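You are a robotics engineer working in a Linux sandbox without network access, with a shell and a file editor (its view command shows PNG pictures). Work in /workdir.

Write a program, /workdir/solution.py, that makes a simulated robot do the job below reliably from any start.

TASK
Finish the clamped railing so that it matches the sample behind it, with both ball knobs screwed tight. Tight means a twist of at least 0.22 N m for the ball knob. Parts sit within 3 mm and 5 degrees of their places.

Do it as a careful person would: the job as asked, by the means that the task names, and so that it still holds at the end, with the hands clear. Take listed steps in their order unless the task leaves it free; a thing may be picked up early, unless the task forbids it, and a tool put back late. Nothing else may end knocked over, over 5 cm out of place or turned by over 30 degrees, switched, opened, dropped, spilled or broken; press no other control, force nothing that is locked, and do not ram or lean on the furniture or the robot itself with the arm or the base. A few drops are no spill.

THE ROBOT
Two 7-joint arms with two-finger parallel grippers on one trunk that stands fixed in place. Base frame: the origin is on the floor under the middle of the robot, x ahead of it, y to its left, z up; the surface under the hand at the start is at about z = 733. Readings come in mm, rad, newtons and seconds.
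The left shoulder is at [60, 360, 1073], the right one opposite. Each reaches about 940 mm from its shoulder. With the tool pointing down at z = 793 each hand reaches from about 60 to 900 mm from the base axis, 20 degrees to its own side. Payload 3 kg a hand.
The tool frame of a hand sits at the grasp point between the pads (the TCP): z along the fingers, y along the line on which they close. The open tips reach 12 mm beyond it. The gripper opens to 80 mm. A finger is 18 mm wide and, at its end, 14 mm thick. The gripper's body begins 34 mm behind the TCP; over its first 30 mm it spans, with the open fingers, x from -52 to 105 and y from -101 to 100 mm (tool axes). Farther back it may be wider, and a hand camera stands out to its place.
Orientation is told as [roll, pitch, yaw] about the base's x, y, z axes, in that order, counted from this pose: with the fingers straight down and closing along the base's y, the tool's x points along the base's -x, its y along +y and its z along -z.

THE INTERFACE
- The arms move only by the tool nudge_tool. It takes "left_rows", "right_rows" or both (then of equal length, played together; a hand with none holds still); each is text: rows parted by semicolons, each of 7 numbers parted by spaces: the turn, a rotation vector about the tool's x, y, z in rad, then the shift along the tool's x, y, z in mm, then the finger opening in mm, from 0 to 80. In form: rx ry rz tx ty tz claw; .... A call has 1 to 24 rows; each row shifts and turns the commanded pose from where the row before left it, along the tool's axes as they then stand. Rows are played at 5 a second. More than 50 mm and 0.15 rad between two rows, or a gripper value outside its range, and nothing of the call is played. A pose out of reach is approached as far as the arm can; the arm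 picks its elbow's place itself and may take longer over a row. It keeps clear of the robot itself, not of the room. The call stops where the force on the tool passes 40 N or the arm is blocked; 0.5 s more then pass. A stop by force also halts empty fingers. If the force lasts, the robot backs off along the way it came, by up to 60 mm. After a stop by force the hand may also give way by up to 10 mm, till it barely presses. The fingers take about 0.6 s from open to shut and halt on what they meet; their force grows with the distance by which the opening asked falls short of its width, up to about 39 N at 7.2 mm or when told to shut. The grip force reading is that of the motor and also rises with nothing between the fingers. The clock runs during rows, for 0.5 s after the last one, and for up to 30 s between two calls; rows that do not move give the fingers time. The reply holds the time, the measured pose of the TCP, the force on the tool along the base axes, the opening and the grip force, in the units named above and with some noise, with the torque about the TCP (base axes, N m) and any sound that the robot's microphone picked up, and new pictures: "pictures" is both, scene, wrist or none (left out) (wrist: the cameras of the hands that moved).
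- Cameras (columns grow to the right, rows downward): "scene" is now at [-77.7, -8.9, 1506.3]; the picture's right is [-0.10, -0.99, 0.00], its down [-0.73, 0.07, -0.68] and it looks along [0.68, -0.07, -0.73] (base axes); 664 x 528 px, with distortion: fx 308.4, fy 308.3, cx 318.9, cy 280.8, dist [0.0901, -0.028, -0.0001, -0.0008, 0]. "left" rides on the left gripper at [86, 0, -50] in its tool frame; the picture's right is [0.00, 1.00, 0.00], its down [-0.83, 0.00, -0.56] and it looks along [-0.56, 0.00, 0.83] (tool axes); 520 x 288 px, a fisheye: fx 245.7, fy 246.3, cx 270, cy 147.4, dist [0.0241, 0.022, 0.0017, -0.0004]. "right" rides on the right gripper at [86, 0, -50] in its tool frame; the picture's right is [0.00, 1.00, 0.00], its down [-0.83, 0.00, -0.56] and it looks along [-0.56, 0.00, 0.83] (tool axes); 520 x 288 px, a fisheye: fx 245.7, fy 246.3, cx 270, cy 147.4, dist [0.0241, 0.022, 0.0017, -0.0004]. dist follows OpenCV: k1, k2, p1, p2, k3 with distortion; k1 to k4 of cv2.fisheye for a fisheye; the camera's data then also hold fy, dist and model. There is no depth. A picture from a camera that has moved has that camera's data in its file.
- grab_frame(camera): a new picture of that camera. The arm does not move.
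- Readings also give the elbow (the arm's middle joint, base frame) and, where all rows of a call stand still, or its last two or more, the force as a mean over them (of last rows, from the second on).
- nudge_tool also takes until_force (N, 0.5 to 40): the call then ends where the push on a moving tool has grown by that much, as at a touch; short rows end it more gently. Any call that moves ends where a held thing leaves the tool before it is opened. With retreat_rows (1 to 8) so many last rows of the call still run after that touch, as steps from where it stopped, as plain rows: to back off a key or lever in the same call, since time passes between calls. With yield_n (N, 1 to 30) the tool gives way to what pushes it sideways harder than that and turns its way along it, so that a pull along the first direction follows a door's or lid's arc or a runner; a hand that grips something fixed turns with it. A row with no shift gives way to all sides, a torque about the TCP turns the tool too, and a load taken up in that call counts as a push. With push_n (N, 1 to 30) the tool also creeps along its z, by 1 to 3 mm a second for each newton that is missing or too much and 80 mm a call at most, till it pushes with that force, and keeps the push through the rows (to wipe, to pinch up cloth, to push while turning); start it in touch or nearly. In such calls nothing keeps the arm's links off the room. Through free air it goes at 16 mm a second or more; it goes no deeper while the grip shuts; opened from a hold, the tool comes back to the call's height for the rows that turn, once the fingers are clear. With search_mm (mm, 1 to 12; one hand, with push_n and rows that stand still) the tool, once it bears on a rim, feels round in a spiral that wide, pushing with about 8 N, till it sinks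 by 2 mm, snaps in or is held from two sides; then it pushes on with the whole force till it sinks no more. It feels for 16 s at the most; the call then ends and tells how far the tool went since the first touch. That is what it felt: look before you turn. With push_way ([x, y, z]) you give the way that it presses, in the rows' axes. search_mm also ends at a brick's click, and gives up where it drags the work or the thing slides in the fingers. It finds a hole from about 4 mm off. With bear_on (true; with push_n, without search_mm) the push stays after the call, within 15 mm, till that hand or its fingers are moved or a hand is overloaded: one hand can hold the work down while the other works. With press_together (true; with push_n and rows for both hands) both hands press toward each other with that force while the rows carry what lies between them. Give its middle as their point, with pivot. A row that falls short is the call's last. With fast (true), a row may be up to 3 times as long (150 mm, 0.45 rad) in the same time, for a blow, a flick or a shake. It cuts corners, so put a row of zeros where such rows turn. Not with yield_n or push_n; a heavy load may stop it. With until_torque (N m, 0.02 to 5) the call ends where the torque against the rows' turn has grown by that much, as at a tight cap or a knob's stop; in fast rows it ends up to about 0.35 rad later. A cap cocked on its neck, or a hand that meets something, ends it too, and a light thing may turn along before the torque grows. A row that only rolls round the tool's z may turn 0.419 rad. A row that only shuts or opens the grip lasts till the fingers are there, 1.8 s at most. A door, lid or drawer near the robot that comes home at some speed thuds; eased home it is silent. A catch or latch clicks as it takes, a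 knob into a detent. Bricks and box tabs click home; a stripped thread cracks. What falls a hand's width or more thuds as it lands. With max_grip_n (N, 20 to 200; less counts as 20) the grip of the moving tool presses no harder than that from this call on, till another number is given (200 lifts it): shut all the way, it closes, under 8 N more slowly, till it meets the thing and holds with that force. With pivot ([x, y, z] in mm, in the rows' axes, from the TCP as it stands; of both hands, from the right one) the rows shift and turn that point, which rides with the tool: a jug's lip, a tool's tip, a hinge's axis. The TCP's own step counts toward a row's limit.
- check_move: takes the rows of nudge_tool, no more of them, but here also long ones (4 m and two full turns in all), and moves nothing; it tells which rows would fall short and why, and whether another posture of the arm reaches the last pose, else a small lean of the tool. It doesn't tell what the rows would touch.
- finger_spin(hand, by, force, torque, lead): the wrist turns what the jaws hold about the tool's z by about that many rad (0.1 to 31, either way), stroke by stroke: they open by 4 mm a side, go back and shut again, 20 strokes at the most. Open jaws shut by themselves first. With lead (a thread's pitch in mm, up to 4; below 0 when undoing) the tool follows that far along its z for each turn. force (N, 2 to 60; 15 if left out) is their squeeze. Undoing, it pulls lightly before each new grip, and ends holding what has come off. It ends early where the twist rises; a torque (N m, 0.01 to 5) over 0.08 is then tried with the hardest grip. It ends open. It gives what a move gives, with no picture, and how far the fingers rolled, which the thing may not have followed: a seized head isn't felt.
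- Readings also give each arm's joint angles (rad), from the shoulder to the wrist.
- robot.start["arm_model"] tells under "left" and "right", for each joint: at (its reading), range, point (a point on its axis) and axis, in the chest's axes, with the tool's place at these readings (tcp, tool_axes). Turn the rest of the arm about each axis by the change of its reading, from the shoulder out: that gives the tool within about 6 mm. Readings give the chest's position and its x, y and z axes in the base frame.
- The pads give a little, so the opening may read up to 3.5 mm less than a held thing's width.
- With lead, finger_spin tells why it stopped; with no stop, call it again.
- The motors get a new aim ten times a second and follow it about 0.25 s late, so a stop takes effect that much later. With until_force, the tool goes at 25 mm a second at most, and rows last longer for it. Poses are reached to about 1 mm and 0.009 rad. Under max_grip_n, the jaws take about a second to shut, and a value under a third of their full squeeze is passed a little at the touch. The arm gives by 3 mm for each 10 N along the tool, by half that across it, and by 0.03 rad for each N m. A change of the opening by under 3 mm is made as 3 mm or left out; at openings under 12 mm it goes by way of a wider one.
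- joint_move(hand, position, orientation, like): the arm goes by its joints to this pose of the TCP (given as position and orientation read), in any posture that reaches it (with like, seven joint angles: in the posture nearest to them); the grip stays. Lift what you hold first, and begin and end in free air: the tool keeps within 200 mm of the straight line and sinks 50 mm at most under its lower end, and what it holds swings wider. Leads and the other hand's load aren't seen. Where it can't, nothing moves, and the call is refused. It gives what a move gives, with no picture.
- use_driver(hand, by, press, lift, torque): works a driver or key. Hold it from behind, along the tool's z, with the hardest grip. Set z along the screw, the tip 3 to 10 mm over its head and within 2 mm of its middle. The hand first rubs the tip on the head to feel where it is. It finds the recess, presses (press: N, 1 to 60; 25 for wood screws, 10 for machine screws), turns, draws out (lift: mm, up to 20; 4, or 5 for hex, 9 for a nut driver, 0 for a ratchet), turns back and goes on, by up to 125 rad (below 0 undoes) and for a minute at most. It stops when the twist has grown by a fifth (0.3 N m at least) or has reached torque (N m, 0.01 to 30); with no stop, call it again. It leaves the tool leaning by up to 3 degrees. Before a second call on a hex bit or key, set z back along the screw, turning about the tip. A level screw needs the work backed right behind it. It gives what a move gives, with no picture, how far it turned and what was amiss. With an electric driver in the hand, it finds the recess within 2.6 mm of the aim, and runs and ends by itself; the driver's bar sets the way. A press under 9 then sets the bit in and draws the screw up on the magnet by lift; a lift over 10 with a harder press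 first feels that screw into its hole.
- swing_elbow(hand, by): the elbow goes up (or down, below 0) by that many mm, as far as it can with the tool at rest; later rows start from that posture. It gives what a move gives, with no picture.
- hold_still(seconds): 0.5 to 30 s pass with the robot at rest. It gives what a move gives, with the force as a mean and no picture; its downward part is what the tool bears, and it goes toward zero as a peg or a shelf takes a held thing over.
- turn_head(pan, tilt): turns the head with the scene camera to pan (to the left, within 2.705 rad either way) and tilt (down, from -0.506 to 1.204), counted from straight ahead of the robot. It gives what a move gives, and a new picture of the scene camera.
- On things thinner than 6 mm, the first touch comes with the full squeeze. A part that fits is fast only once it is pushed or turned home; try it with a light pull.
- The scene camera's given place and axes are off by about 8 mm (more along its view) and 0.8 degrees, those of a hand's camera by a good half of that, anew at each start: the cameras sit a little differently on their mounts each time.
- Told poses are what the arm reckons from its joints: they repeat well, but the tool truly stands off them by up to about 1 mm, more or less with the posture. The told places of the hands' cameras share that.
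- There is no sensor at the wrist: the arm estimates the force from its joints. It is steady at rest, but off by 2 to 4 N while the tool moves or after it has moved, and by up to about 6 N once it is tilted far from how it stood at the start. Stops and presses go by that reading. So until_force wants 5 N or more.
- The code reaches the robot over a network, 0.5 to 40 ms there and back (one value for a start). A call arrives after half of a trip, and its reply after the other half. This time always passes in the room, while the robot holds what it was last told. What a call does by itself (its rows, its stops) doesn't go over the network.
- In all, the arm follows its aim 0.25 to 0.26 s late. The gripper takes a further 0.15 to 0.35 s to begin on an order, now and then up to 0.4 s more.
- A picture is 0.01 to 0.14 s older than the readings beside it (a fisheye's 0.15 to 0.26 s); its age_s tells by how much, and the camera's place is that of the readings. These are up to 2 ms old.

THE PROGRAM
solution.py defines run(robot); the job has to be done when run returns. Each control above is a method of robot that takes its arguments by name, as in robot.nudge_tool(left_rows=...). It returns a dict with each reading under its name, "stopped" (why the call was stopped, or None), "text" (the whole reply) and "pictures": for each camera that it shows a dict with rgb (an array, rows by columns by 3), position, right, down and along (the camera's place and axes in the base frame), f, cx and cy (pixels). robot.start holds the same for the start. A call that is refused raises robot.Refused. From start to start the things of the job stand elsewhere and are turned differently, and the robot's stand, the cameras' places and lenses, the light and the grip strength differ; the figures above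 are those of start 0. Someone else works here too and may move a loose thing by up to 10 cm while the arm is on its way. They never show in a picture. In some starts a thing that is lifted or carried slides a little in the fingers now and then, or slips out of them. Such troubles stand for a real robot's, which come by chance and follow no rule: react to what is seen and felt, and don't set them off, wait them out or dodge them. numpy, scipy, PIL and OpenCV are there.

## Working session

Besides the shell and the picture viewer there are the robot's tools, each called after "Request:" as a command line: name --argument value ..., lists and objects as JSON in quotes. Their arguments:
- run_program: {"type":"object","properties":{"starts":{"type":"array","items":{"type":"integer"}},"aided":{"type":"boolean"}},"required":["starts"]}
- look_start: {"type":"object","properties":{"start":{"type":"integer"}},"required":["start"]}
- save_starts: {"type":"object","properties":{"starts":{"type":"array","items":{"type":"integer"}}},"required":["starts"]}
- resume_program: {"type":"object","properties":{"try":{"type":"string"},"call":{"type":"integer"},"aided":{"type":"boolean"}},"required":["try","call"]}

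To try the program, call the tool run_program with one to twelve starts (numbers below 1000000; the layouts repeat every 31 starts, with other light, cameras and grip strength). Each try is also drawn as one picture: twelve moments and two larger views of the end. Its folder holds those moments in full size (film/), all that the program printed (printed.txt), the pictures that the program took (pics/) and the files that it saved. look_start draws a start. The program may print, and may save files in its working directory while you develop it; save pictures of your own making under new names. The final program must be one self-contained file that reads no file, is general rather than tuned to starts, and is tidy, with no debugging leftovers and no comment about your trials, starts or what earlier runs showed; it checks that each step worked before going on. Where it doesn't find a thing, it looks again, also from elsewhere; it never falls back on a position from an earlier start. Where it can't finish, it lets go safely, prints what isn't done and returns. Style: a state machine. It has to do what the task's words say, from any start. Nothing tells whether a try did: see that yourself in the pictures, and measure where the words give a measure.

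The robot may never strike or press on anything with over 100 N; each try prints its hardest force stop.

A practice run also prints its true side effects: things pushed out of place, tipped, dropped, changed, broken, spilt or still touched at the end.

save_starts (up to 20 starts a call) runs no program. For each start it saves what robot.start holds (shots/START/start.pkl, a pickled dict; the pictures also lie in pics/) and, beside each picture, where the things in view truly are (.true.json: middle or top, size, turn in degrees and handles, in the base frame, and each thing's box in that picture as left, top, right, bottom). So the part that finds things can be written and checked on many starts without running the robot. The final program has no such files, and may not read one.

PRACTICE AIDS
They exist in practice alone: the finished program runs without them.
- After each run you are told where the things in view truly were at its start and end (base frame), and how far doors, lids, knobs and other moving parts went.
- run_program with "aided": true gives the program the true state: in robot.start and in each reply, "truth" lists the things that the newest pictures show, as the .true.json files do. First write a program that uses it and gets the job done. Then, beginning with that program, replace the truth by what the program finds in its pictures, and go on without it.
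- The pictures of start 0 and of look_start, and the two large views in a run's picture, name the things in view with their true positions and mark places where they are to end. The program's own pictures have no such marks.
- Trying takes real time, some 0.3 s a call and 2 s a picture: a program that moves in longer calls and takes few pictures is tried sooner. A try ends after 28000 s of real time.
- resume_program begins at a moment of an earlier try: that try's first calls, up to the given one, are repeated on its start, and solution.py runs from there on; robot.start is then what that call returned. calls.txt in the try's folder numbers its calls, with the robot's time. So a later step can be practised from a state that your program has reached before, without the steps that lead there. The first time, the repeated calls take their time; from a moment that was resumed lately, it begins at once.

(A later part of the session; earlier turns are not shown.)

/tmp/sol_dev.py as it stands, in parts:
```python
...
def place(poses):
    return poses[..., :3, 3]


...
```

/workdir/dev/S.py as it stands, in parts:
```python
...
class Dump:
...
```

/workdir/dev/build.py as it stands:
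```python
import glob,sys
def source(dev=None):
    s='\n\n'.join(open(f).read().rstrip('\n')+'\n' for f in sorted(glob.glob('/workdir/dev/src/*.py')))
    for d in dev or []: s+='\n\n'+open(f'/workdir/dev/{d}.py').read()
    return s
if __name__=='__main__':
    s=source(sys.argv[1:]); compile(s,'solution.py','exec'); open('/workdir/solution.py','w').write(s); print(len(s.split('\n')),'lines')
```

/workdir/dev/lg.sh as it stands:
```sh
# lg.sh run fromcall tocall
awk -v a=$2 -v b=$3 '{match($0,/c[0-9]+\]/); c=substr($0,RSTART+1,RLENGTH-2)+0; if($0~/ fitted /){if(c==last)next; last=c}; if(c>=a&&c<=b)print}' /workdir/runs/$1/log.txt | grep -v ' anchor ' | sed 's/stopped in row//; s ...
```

View /workdir/runs/042_start1136/film.png

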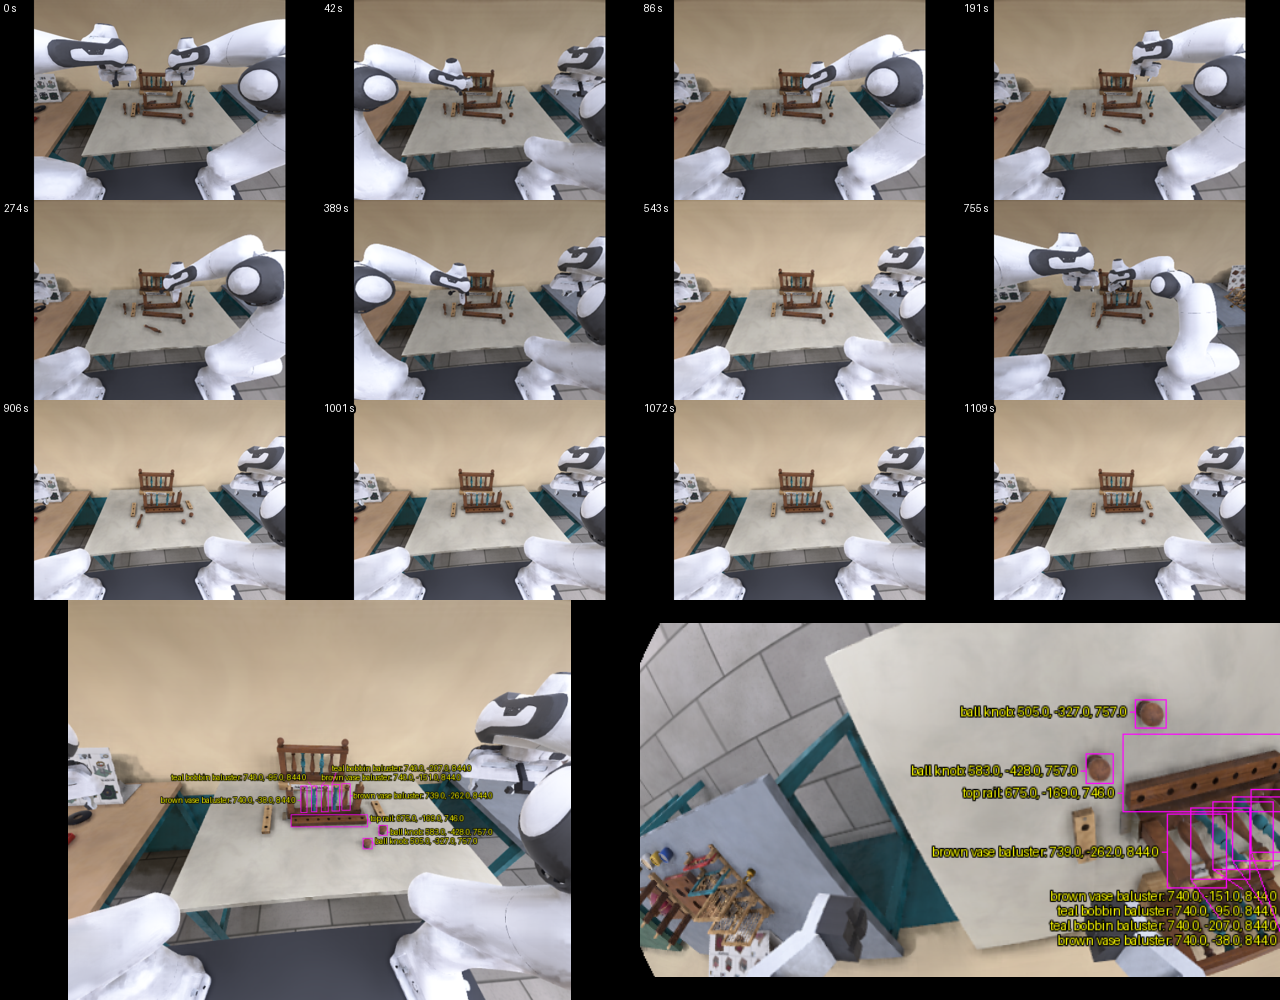

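```bash
cd /workdir; ls runs/042_start1136 runs/041* ; wc -l runs/042_start1136/calls.txt; grep -v -E "^[0-9]+ [0-9.]+ s (grab_frame|nudge_tool|joint_move|finger_spin)$" runs/042_start1136/calls.txt | head -20; diff <(head -361 runs/040_start1136/calls.txt) <(head -361 runs/042_start1136/calls.txt) | head -20; echo; grep -H "left the" runs/0[2-4]*/printed.txt | sed 's/; the commanded.*//; s#runs/##; s#/printed.txt##' | cut -c1-170
```

```text
runs/042_start1136:
calls.txt
dump.pkl
film
film.png
log.txt
pics
printed.txt
solution.py
515 runs/042_start1136/calls.txt
214,361c214,361
< 214 513.8 s joint_move
< 215 513.8 s grab_frame
< 216 520.2 s nudge_tool
< 217 520.2 s grab_frame
< 218 523.7 s nudge_tool
< 219 523.8 s grab_frame
< 220 525.0 s nudge_tool
< 221 527.1 s nudge_tool
< 222 529.5 s nudge_tool
< 223 531.6 s nudge_tool
< 224 533.1 s nudge_tool
< 225 534.5 s nudge_tool
< 226 536.6 s nudge_tool
< 227 540.1 s nudge_tool
< 228 544.6 s nudge_tool
< 229 544.6 s grab_frame
< 230 549.1 s nudge_tool
< 231 549.1 s grab_frame
< 232 551.6 s nudge_tool

021_start14:Setback: the right hand did not get there: stopped in row 10 (right hand): the held thing left the tool
021_start15:Setback: the right hand did not get there: stopped in row 5 (right hand): the held thing left the tool
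021_start15:Setback: the top rail did not come up: stopped in row 4 (right hand): the held thing left the tool
021_start15:Setback: the top rail did not come up: stopped in row 7 (right hand): the held thing left the tool
021_start2:Setback: the right hand did not get there: stopped in row 13 (right hand): the held thing left the tool
021_start2:Setback: the right hand did not get there: stopped in row 5 (right hand): the held thing left the tool
021_start2:Setback: the ball knob did not come up: stopped in row 6 (right hand): the held thing left the tool
021_start2:Setback: the ball knob did not come up: stopped in row 5 (right hand): the held thing left the tool
021_start6:Setback: the right hand did not get there: stopped in row 8 (right hand): the held thing left the tool
021_start6:Setback: the ball knob did not come up: stopped in row 5 (right hand): the held thing left the tool
021_start6:Setback: the left hand did not get there: stopped in row 24 (left hand): the held thing left the tool
025_start2:Setback: the right hand did not get there: stopped in row 8 (right hand): the held thing left the tool
025_start2:Setback: the left hand did not get there: stopped in row 11 (left hand): the held thing left the tool
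025_start25:Setback: the right hand did not get there: stopped in row 8 (right hand): the held thing left the tool
026_start24:Setback: the brown baluster did not come up: stopped in row 4 (right hand): the held thing left the tool
026_start25:Setback: the right hand did not get there: stopped in row 11 (right hand): the held thing left the tool
026_start25:Setback: the right hand did not get there: stopped in row 13 (right hand): the held thing left the tool
026_start28:Setback: the brown baluster did not come up: stopped in row 4 (right hand): the held thing left the tool
026_start28:Setback: the right hand did not get there: stopped in row 11 (right hand): the held thing left the tool
027_start25:Setback: the teal baluster did not come up: stopped in row 5 (right hand): the held thing left the tool
027_start32:Setback: the left hand did not get there: stopped in row 5 (left hand): the held thing left the tool
027_start32:Setback: the left hand did not get there: stopped in row 11 (left hand): the held thing left the tool
027_start32:Setback: the ball knob did not come up: stopped in row 7 (left hand): the held thing left the tool
027_start50:Setback: the left hand did not get there: stopped in row 22 (left hand): the held thing left the tool
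027_start50:Setback: the left hand did not get there: stopped in row 13 (left hand): the held thing left the tool
027_start50:Setback: the right hand did not get there: stopped in row 10 (right hand): the held thing left the tool
027_start56:Setback: the brown baluster did not come up: stopped in row 4 (right hand): the held thing left the tool
027_start56:Setback: the brown baluster did not come up: stopped in row 4 (right hand): the held thing left the tool
027_start56:Setback: the ball knob did not come up: stopped in row 8 (right hand): the held thing left the tool
027_start89:Setback: the brown baluster did not come up: stopped in row 4 (left hand): the held thing left the tool
027_start89:Setback: the right hand did not get there: stopped in row 5 (right hand): the held thing left the tool
027_start89:Setback: the ball knob did not come up: stopped in row 4 (right hand): the held thing left the tool
028_start1005:Setback: the left hand did not get there: stopped in row 15 (left hand): the held thing left the tool
028_start1005:Setback: the ball knob did not come up: stopped in row 5 (left hand): the held thing left the tool
028_start1013:Setback: the right hand did not get there: stopped in row 11 (right hand): the held thing left the tool
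028_start1017:Setback: the brown baluster did not come up: stopped in row 5 (right hand): the held thing left the tool
032_start1025:Setback: the left hand did not get there: stopped in row 5 (left hand): the held thing left the tool
032_start1027:Setback: the right hand did not get there: stopped in row 14 (right hand): the held thing left the tool
032_start1028:Setback: the brown baluster did not come up: stopped in row 5 (right hand): the held thing left the tool
032_start1030:Setback: the right hand did not get there: stopped in row 7 (right hand): the held thing left the tool
032_start1043:Setback: the brown baluster did not come up: stopped in row 6 (left hand): the held thing left the tool
033_start1063:Setback: the right hand did not get there: stopped in row 9 (right hand): the held thing left the tool
033_start1065:Setback: the brown baluster did not come up: stopped in row 9 (left hand): the held thing left the tool
033_start1065:Setback: the left hand did not get there: stopped in row 10 (left hand): the held thing left the tool
033_start1068:Setback: the right hand did not get there: stopped in row 19 (right hand): the held thing left the tool
034_start1077:Setback: the left hand did not get there: stopped in row 24 (left hand): the held thing left the tool
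034_start1077:Setback: the ball knob did not come up: stopped in row 5 (left hand): the held thing left the tool
034_start1080:Setback: the top rail did not come up: stopped in row 5 (left hand): the held thing left the tool
035_start1079:Setback: the right hand did not get there: stopped in row 4 (right hand): the held thing left the tool
035_start1079:Setback: the teal baluster did not come up: stopped in row 5 (right hand): the held thing left the tool
035_start1081:Setback: the right hand did not get there: stopped in row 7 (right hand): the held thing left the tool
035_start1081:Setback: the top rail did not come up: stopped in row 5 (right hand): the held thing left the tool
035_start1081:Setback: the right hand did not get there: stopped in row 6 (right hand): the held thing left the tool
035_start1081:Setback: the left hand did not get there: stopped in row 7 (left hand): the held thing left the tool
037_start1058:Setback: the brown baluster did not come up: stopped in row 4 (right hand): the held thing left the tool
037_start1058:Setback: the brown baluster did not come up: stopped in row 5 (left hand): the held thing left the tool
037_start1058:Setback: the right hand did not get there: stopped in row 9 (right hand): the held thing left the tool
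037_start1058:Setback: the right hand did not get there: stopped in row 11 (right hand): the held thing left the tool
037_start1060:Setback: the brown baluster did not come up: stopped in row 9 (left hand): the held thing left the tool
037_start1060:Setback: the left hand did not get there: stopped in row 7 (left hand): the held thing left the tool
037_start1060:Setback: the ball knob did not come up: stopped in row 5 (left hand): the held thing left the tool
038_start1141:Setback: the brown baluster did not come up: stopped in row 5 (right hand): the held thing left the tool
038_start1141:Setback: the left hand did not get there: stopped in row 8 (left hand): the held thing left the tool
038_start1172:Setback: the brown baluster did not come up: stopped in row 5 (right hand): the held thing left the tool
038_start1203:Setback: the brown baluster did not come up: stopped in row 5 (right hand): the held thing left the tool
038_start1203:Setback: the brown baluster did not come up: stopped in row 3 (right hand): the held thing left the tool
040_start1136:Setback: the brown baluster did not come up: stopped in row 3 (right hand): the held thing left the tool
040_start1136:Setback: the brown baluster did not come up: stopped in row 7 (right hand): the held thing left the tool
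040_start1136:Setback: the brown baluster did not come up: stopped in row 6 (left hand): the held thing left the tool
040_start1136:Setback: the right hand did not get there: stopped in row 10 (right hand): the held thing left the tool
040_start1144:Setback: the right hand did not get there: stopped in row 15 (right hand): the held thing left the tool
040_start1144:Setback: the top rail did not come up: stopped in row 9 (right hand): the held thing left the tool
042_start1136:Setback: the brown baluster did not come up: stopped in row 5 (left hand): the held thing left the toolls: cannot access 'runs/041*': No such file or directory
```

```bash
cd /workdir/dev; export OMP_NUM_THREADS=1 OPENBLAS_NUM_THREADS=1; cat > t114.py <<'EOF'
from S import *
D=Dump('042_start1136')
for k,s in enumerate(D.d['states']): print(k,s[0],s[1],[(n,place(p).round(),p[:3,2].round(2)) for n,p,l in s[4]],[int(f) for f,t in s[5]])
EOF
python3 t114.py | cut -c1-420
```

```text
0 survey 0 [('KNOB', array([ 583., -428.,  761.]), array([0., 0., 1.])), ('KNOB', array([ 505., -328.,  761.]), array([-0.,  0.,  1.]))] [1, 1, 1, 1, 1, 0, 0, 0]
1 choose 21 [('RAIL', array([ 674., -169.,  746.]), array([ 0., -0.,  1.])), ('KNOB', array([ 582., -428.,  761.]), array([ 0., -0.,  1.])), ('KNOB', array([ 503., -327.,  762.]), array([0., 0., 1.])), ('VASE', array([554.,  89., 749.]), array([ 0.97, -0.23, -0.04]))] [1, 1, 0, 1, 1, 0, 0, 0]
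2 pick 22 [('RAIL', array([ 674., -169.,  746.]), array([ 0., -0.,  1.])), ('KNOB', array([ 582., -428.,  761.]), array([ 0., -0.,  1.])), ('KNOB', array([ 503., -327.,  762.]), array([0., 0., 1.])), ('VASE', array([554.,  89., 749.]), array([ 0.97, -0.23, -0.04]))] [1, 1, 0, 1, 1, 0, 0, 0]
3 back_off 30 [('RAIL', array([ 674., -169.,  746.]), array([ 0., -0.,  1.])), ('KNOB', array([ 582., -428.,  761.]), array([ 0., -0.,  1.])), ('KNOB', array([ 503., -327.,  762.]), array([0., 0., 1.]))] [1, 1, 0, 1, 1, 0, 0, 0]
4 survey 33 [('RAIL', array([ 674., -169.,  746.]), array([ 0., -0.,  1.])), ('KNOB', array([ 582., -428.,  761.]), array([ 0., -0.,  1.])), ('KNOB', array([ 503., -327.,  762.]), array([0., 0., 1.]))] [1, 1, 0, 1, 1, 0, 0, 0]
5 choose 52 [('RAIL', array([ 675., -169.,  746.]), array([ 0., -0.,  1.])), ('KNOB', array([ 582., -428.,  761.]), array([ 0., -0.,  1.])), ('KNOB', array([ 503., -327.,  762.]), array([0., 0., 1.])), ('VASE', array([555.,  88., 749.]), array([ 0.97, -0.24, -0.04]))] [1, 1, 0, 1, 1, 0, 0, 0]
6 pick 53 [('RAIL', array([ 675., -169.,  746.]), array([ 0., -0.,  1.])), ('KNOB', array([ 582., -428.,  761.]), array([ 0., -0.,  1.])), ('KNOB', array([ 503., -327.,  762.]), array([0., 0., 1.])), ('VASE', array([555.,  88., 749.]), array([ 0.97, -0.24, -0.04]))] [1, 1, 0, 1, 1, 0, 0, 0]
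7 carry 63 [('RAIL', array([ 675., -169.,  746.]), array([ 0., -0.,  1.])), ('KNOB', array([ 582., -428.,  761.]), array([ 0., -0.,  1.])), ('KNOB', array([ 503., -327.,  762.]), array([0., 0., 1.]))] [1, 1, 0, 1, 1, 0, 0, 0]
8 lay_down 64 [('RAIL', array([ 675., -169.,  746.]), array([ 0., -0.,  1.])), ('KNOB', array([ 582., -428.,  761.]), array([ 0., -0.,  1.])), ('KNOB', array([ 503., -327.,  762.]), array([0., 0., 1.]))] [1, 1, 0, 1, 1, 0, 0, 0]
9 choose 71 [('RAIL', array([ 675., -169.,  746.]), array([ 0., -0.,  1.])), ('KNOB', array([ 582., -428.,  761.]), array([ 0., -0.,  1.])), ('KNOB', array([ 503., -327.,  762.]), array([0., 0., 1.])), ('VASE', array([541., 169., 748.]), array([ 0.5 ,  0.87, -0.04]))] [1, 1, 0, 1, 1, 0, 0, 0]
10 pick 74 [('RAIL', array([ 675., -169.,  746.]), array([ 0., -0.,  1.])), ('KNOB', array([ 582., -428.,  761.]), array([ 0., -0.,  1.])), ('KNOB', array([ 503., -327.,  762.]), array([0., 0., 1.])), ('VASE', array([541., 169., 748.]), array([ 0.5 ,  0.87, -0.04]))] [1, 1, 0, 1, 1, 0, 0, 0]
11 carry 84 [('RAIL', array([ 675., -169.,  746.]), array([ 0., -0.,  1.])), ('KNOB', array([ 582., -428.,  761.]), array([ 0., -0.,  1.])), ('KNOB', array([ 503., -327.,  762.]), array([0., 0., 1.]))] [1, 1, 0, 1, 1, 0, 0, 0]
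12 fit 86 [('RAIL', array([ 675., -169.,  746.]), array([ 0., -0.,  1.])), ('KNOB', array([ 582., -428.,  761.]), array([ 0., -0.,  1.])), ('KNOB', array([ 503., -327.,  762.]), array([0., 0., 1.]))] [1, 1, 0, 1, 1, 0, 0, 0]
13 release 91 [('RAIL', array([ 675., -169.,  746.]), array([ 0., -0.,  1.])), ('KNOB', array([ 582., -428.,  761.]), array([ 0., -0.,  1.])), ('KNOB', array([ 503., -327.,  762.]), array([0., 0., 1.]))] [1, 1, 0, 1, 1, 0, 0, 0]
14 choose 96 [('RAIL', array([ 675., -169.,  746.]), array([ 0., -0.,  1.])), ('KNOB', array([ 582., -428.,  761.]), array([ 0., -0.,  1.])), ('KNOB', array([ 503., -327.,  762.]), array([0., 0., 1.]))] [1, 1, 1, 1, 1, 0, 0, 0]
15 survey 100 [('RAIL', array([ 675., -169.,  746.]), array([ 0., -0.,  1.])), ('KNOB', array([ 582., -428.,  761.]), array([ 0., -0.,  1.])), ('KNOB', array([ 503., -327.,  762.]), array([0., 0., 1.]))] [1, 1, 1, 1, 1, 0, 0, 0]
16 choose 117 [('RAIL', array([ 675., -169.,  746.]), array([ 0., -0.,  1.])), ('KNOB', array([ 504., -327.,  761.]), array([0., 0., 1.])), ('KNOB', array([ 582., -428.,  761.]), array([-0., -0.,  1.]))] [1, 1, 1, 1, 1, 0, 0, 0]
17 survey 118 [('RAIL', array([ 675., -169.,  746.]), array([ 0., -0.,  1.])), ('KNOB', array([ 504., -327.,  761.]), array([0., 0., 1.])), ('KNOB', array([ 582., -428.,  761.]), array([-0., -0.,  1.]))] [1, 1, 1, 1, 1, 0, 0, 0]
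18 choose 135 [('RAIL', array([ 675., -169.,  746.]), array([ 0., -0.,  1.])), ('KNOB', array([ 582., -428.,  761.]), array([0., 0., 1.])), ('KNOB', array([ 504., -327.,  762.]), array([ 0., -0.,  1.]))] [1, 1, 1, 1, 1, 0, 0, 0]
19 survey 136 [('RAIL', array([ 675., -169.,  746.]), array([ 0., -0.,  1.])), ('KNOB', array([ 582., -428.,  761.]), array([0., 0., 1.])), ('KNOB', array([ 504., -327.,  762.]), array([ 0., -0.,  1.]))] [1, 1, 1, 1, 1, 0, 0, 0]
20 choose 153 [('RAIL', array([ 675., -169.,  745.]), array([ 0., -0.,  1.])), ('KNOB', array([ 582., -428.,  761.]), array([0., 0., 1.])), ('KNOB', array([ 504., -327.,  761.]), array([-0.,  0.,  1.]))] [1, 1, 1, 1, 1, 0, 0, 0]
21 give_up 154 [('RAIL', array([ 675., -169.,  745.]), array([ 0., -0.,  1.])), ('KNOB', array([ 582., -428.,  761.]), array([0., 0., 1.])), ('KNOB', array([ 504., -327.,  761.]), array([-0.,  0.,  1.]))] [1, 1, 1, 1, 1, 0, 0, 0]
```

```bash
cd /workdir; paste <(sed -n 205,240p runs/040_start1136/calls.txt) <(sed -n 205,240p runs/042_start1136/calls.txt); for f in runs/0[2-4]*/log.txt; do awk -v f=$f '/ PICK /{p=$4" "$5; seat=($0 ~ / seat/)} /held thing left/ && /nudge_tool/{ if (p ~ /rail|knob/) {s=$0; sub(/.*stopped in /,"",s); sub(/: the held.*measured one/,"",s); print f, p, seat, ($0 ~ /until_force/)?"lift":"", s}}' $f; done | sed 's#runs/##; s#/log.txt##' | cut -c1-150
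```

```text
205 490.6 s nudge_tool	205 490.6 s nudge_tool
206 492.7 s nudge_tool	206 492.7 s nudge_tool
207 494.9 s nudge_tool	207 494.9 s nudge_tool
208 497.0 s nudge_tool	208 497.0 s nudge_tool
209 499.4 s nudge_tool	209 499.4 s nudge_tool
210 499.4 s grab_frame	210 499.4 s grab_frame
211 499.4 s grab_frame	211 499.4 s grab_frame
212 503.6 s nudge_tool	212 503.6 s nudge_tool
213 508.0 s nudge_tool	213 508.0 s nudge_tool
214 513.8 s joint_move	214 512.8 s joint_move
215 513.8 s grab_frame	215 512.9 s grab_frame
216 520.2 s nudge_tool	216 519.2 s nudge_tool
217 520.2 s grab_frame	217 519.2 s grab_frame
218 523.7 s nudge_tool	218 522.7 s nudge_tool
219 523.8 s grab_frame	219 522.8 s grab_frame
220 525.0 s nudge_tool	220 524.0 s nudge_tool
221 527.1 s nudge_tool	221 526.1 s nudge_tool
222 529.5 s nudge_tool	222 528.3 s nudge_tool
223 531.6 s nudge_tool	223 530.4 s nudge_tool
224 533.1 s nudge_tool	224 532.0 s nudge_tool
225 534.5 s nudge_tool	225 533.4 s nudge_tool
226 536.6 s nudge_tool	226 535.5 s nudge_tool
227 540.1 s nudge_tool	227 539.0 s nudge_tool
228 544.6 s nudge_tool	228 543.5 s nudge_tool
229 544.6 s grab_frame	229 543.5 s grab_frame
230 549.1 s nudge_tool	230 548.0 s nudge_tool
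231 549.1 s grab_frame	231 548.0 s grab_frame
232 551.6 s nudge_tool	232 550.5 s nudge_tool
233 551.6 s grab_frame	233 550.5 s grab_frame
234 554.3 s nudge_tool	234 553.2 s nudge_tool
235 554.4 s grab_frame	235 553.3 s grab_frame
236 558.6 s nudge_tool	236 557.5 s nudge_tool
237 562.5 s nudge_tool	237 561.4 s nudge_tool
238 563.6 s nudge_tool	238 562.5 s nudge_tool
239 563.6 s grab_frame	239 562.5 s grab_frame
240 566.9 s nudge_tool	240 565.8 s nudge_tool
021_start15 top rail 1  row 5 (right hand) [ 563.9 -111.2  925.3] F [-0.9 -0.7 -0.1] w 0.0   
021_start15 top rail 1  row 4 (right hand) [ 525.9 -108.4  814.7] F [-1.5  0.5  1.3] w 30.6   
021_start15 top rail 1  row 7 (right hand) [ 495.7 -108.1  842.3] F [-1.   0.3  1.9] w 36.0   
021_start2 ball knob 1  row 13 (right hand) [ 774.3 -280.5  996.5] F [ 1.  -0.9 -1.3] w 6.6   
021_start2 ball knob 1  row 5 (right hand) [ 645.7 -382.4  922.7] F [-0.4 -1.2 -1.4] w 0.0   
021_start2 ball knob 0  row 6 (right hand) [ 620.  -453.9  833.1] F [-0.5  2.  -1.5] w 6.5   
021_start2 ball knob 0 lift row 5 (right hand) [ 622.1 -380.   783.2] F [-1.4 -2.  -0.9] w 0.0   
021_start6 ball knob 1 lift row 5 (right hand) [ 549.  -237.2  792.2] F [-0.6  1.1  0.1] w 0.0   
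021_start6 ball knob 0  row 24 (left hand) [ 441.  -161.3 1007.9] F [ 0.5 -0.3  0.1] w 28.6   
025_start2 ball knob 1  row 11 (left hand) [662.2 -70.3 960. ] F [ 0.8 -2.6 -1.1] w 0.0   
027_start32 top rail 1  row 5 (left hand) [561.4 -32.4 961.8] F [0.  1.1 1.6] w 0.0   
027_start32 ball knob 1  row 11 (left hand) [577.9 -79.1 960.4] F [ 0.  -0.9  2.2] w 20.5   
027_start32 ball knob 1  row 7 (left hand) [432.8   1.1 854. ] F [-0.4  0.8 -0.3] w 11.6   
027_start50 ball knob 1  row 10 (right hand) [ 566.7 -211.   943.6] F [-1.2 -1.5 -0.2] w 12.5   
027_start56 ball knob 1  row 8 (right hand) [ 631.6 -488.4  857.6] F [ 0.4 -0.6 -0.3] w 27.5   
027_start89 ball knob 0 lift row 4 (right hand) [ 601.7 -363.5  793.4] F [ 0.7 -2.   3.5] w 0.0   
028_start1005 ball knob 1  row 5 (left hand) [ 519.9 -249.6  831.4] F [-1.5  2.2 -1.1] w 27.7   
028_start1013 top rail 1  row 11 (right hand) [ 614.3 -370.9 1003.1] F [-2.1 -0.7  1.4] w 31.0   
032_start1025 ball knob 0 lift row 4 (right hand) [ 501.  -260.9  776.3] F [-0.1 -0.5  2.8] w 26.5   
032_start1025 ball knob 1  row 5 (left hand) [ 621.5 -134.   910.3] F [ 0.3  0.9 -2. ] w 8.8   
033_start1063 ball knob 1  row 9 (right hand) [ 666.8 -151.1 1009.6] F [-0.6 -0.6 -0.7] w 0.0   
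033_start1068 ball knob 1  row 19 (right hand) [595.2  14.2 999. ] F [ 1.4 -0.4 -0.8] w 0.0   
034_start1077 ball knob 1 lift row 5 (left hand) [ 519.  -237.5  793.8] F [1.5 0.  2.5] w 0.0   
034_start1080 top rail 1  row 5 (left hand) [526.3  -2.7 817.4] F [0.4 0.  0.4] w 13.0   
```

```bash
cd /workdir; for d in runs/03[3-7]*; do [ -f $d/dump.pkl ] && echo $d $(grep -c Setback $d/printed.txt) $(wc -l < $d/calls.txt) $(grep -c joint_move $d/calls.txt) "$(grep 'PICK top rail' $d/log.txt | head -1| cut -c1-90)"; done; sed -n 1,110p dev/src/04_find.py
```

```text
runs/033_start1054 0 313 8 [528s c232] PICK top rail [555.2 -90.9 745.3] r(0,0,t-0)o70s2.2 seat  
runs/033_start1055 0 338 8 [581s c250] PICK top rail [560.8 -31.8 746.5] l(0,0,t0)o70s2.3 seat  
runs/033_start1063 2 381 9 [432s c199] PICK top rail [563.9  34.  746. ] r(0,0,t-0)o70s1.7 seat  
runs/033_start1064 0 347 10 [518s c238] PICK top rail [545.8   4.4 746. ] l(0,0,t-0)o70s2.3 seat  
runs/033_start1065 3 374 10 [564s c263] PICK top rail [552.5  17.1 746.2] r(0,0,t0)o70s2.3 seat  
runs/033_start1066 0 364 6 [88s c42] PICK top rail [633.7 -59.8 745.9] l(0,0,t-0)o70s2.3   
runs/033_start1068 2 389 16 [487s c225] PICK top rail [568.5 -81.1 746.6] l(0,-10,t0)o60s1.4 seat  
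runs/033_start1069 0 304 6 [476s c220] PICK top rail [ 511.6 -103.2  745.6] r(0,0,t0)o70s2.2 seat  
runs/034_start1070 0 339 9 [96s c45] PICK top rail [674.9   0.3 745.8] l(-40,0,t0)o70s1.6   
runs/034_start1071 1 288 8 [382s c181] PICK top rail [552.7 -96.4 746.4] r(0,0,t-0)o70s2.3 seat  
runs/034_start1072 0 307 10 [473s c218] PICK top rail [459.7 -85.6 745.4] r(0,0,t0)o70s2.2 seat SWING 
runs/034_start1073 2 395 10 [662s c263] PICK top rail [ 511.3 -122.9  745. ] r(0,0,t-0)o70s2.3 seat  
runs/034_start1076 0 320 9 [518s c238] PICK top rail [ 502.3 -117.7  746.6] r(0,0,t0)o70s2.3 seat  
runs/034_start1077 2 392 9 [538s c253] PICK top rail [534.4  91.4 745.1] r(0,0,t0)o70s2.3 seat  
runs/034_start1078 0 323 8 [523s c242] PICK top rail [ 624.9 -326.   746.3] r(-60,0,t0)o70s1.1 seat SWING 
runs/034_start1080 3 471 12 [521s c247] PICK top rail [525.6  -2.7 746.1] l(0,0,t-0)o70s2.3 seat  
# ---------------------------------------------------------------- finding things

def tint_at(views, points, colour):
    """How much some points show a colour, in each view; and in which views they can be seen."""
    shown, seen = [], []
    for view in views:
        pixels, inside = view.project(points)
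        shown.append(view.sample(pixels, view.tinted(colour)))
        seen.append(inside)
    return np.array(shown), np.array(seen)


def distinct_best(poses, scores, count, spacing):
    best = []
    for k in np.argsort(-scores)[:4000]:
        if all(np.linalg.norm(place(poses[k]) - place(other)) > spacing for other in best):
            best.append(poses[k])
        if len(best) == count:
            break
    return best


def likely_poses(views, poses, inside, outside, colour, count):
    """The poses at which some points of a thing show its colour most, and points beside it least."""
    shown, seen = tint_at(views, carried(poses, np.concatenate([inside, outside])), colour)
    mean = (shown * seen).sum(0) / (seen.sum(0) + 0.2)
    return distinct_best(poses, mean[:, :len(inside)].mean(1) - mean[:, len(inside):].mean(1), count, 25)


def crosswise_poses(xs, ys, height):
    x, y, yaw = grid(xs, ys, np.radians(np.arange(60, 121, 6))).T
    return pose(np.stack([x, y, 0 * x + height], 1), yawed(yaw))


FRAME_INSIDE = np.concatenate([grid(np.arange(-140, 141, 56), [0], [-8]), grid([-POST_X, POST_X], [0], [30, 80, 130])])
FRAME_OUTSIDE = np.concatenate([grid([-215, -140, 140, 215], [0], [70, 125]),
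                                grid([-120, 0, 120], [45], [-FRAME_FOOT])])


def find_frame(view, xs, ys):
    """The frame's pose as a camera shows it that is not calibrated yet, sought round a grid of places; or None.

    Much of the outline also fits a hole farther on, so those places are compared too.
    """
    def best_fit(guesses):
        fits = [fit_shape(FRAME, guess, [view], [], level_prior(height, give=8), (20, 14, 9, 6)) for guess in guesses]
        return max(fits, key=lambda fit: fit.support)

    height = TABLE + FRAME_FOOT
    first = best_fit(likely_poses([view], crosswise_poses(xs, ys, height), FRAME_INSIDE, FRAME_OUTSIDE, "brown", 5))
    level = pose([*place(first.pose)[:2], height], yawed(np.arctan2(first.pose[1, 0], first.pose[0, 0])))
    best = best_fit([first.pose, *level @ pose(grid(SLOT_X, [0], [0]))])
    return best.pose if best.support > 0.55 and best.count > 100 else None


def find_sample(views, frame):
    """The pose of the finished railing that stands behind the frame, or None."""
    height = TABLE + SAMPLE_FOOT
    x, y, _ = place(frame)
    poses = crosswise_poses(x + np.arange(130, 450, 12), y + np.arange(-350, 351, 12), height)
    inside = np.concatenate([FRAME_INSIDE, grid(np.arange(-160, 161, 64), [0], [163]),
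                             grid([-POST_X, POST_X], [0], [204])])
    outside = np.concatenate([grid([-222, -145, 145, 222], [0], [80, 115]), grid([-120, 0, 120], [0], [205])])
    fits = [fit_shape(SAMPLE, guess, views, [Thing(FRAME, frame)], level_prior(height, give=2), (18, 12, 7, 4))
            for guess in likely_poses(views[:1], poses, inside, outside, "brown", 3)]
    best = max(fits, key=lambda fit: fit.support)
    return best.pose if best.support > 0.45 else None


def read_sample(views, sample, boxes):
    """The shape of the sample's baluster in each slot and whether its foot is down; None if unclear."""
    def share(points, colour):
        shown, seen = tint_at(views, points, colour)
        weights = np.array([inside * ~hidden(view.eye, points, joined(boxes, view.robot_boxes))
                            / view.mm_per_pixel(points) ** 2 * (abs(unit(view.eye - points[0]) @ sample[:3, 0]) < 0.6)
                            for view, inside in zip(views, seen)])
        return (shown * weights).sum() / weights.sum() if weights.sum() > 0.2 else np.nan

    pattern = []
    for x in SLOT_X:
        middle = carried(sample, grid([x], [0], np.arange(40, 101, 10)))
        brown, teal = share(middle, "brown"), share(middle, "teal")
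        low, high = (share(carried(sample, grid([x - 12.5, x + 12.5], [0], 75 + s + np.arange(-8, 9, 4))), "brown")
                     for s in (-31, 31))
        if teal > brown + 0.3:
            pattern.append((BOBBIN, True))
        elif brown > teal + 0.3 and abs(low - high) > 0.2:
            pattern.append((VASE, low > high))
        else:
            return None
    return pattern


def settle(shape, guess, views, others, reaches=(12, 7, 4, 2.5)):
    """Fits a loose part: as resting on the table, unless its edges show that it is propped up or tilted."""
    free = fit_shape(shape, guess, views, others, near_prior(guess, 15, 0.3), reaches)
    if shape in LYING and abs(guess[2, 2]) < 0.7:
        height, rise = LYING[shape]
    else:
        height, rise = STANDING.get(shape, guess[2, 3] - TABLE), 1
    start = guess if free.support < 0.6 else free.pose
    level = fit_shape(shape, start, views, others, level_prior(TABLE + height, rise), reaches[1:])
    sunk = carried(free.pose, shape.cloud)[:, 2].min() < TABLE - 2.5
    return level if sunk or level.count >= 0.93 * free.count else free


class TableMap:
    """The colours that some views show just above the table, without the things already known."""
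    CELL, HEIGHT = 3.0, TABLE + 16
```

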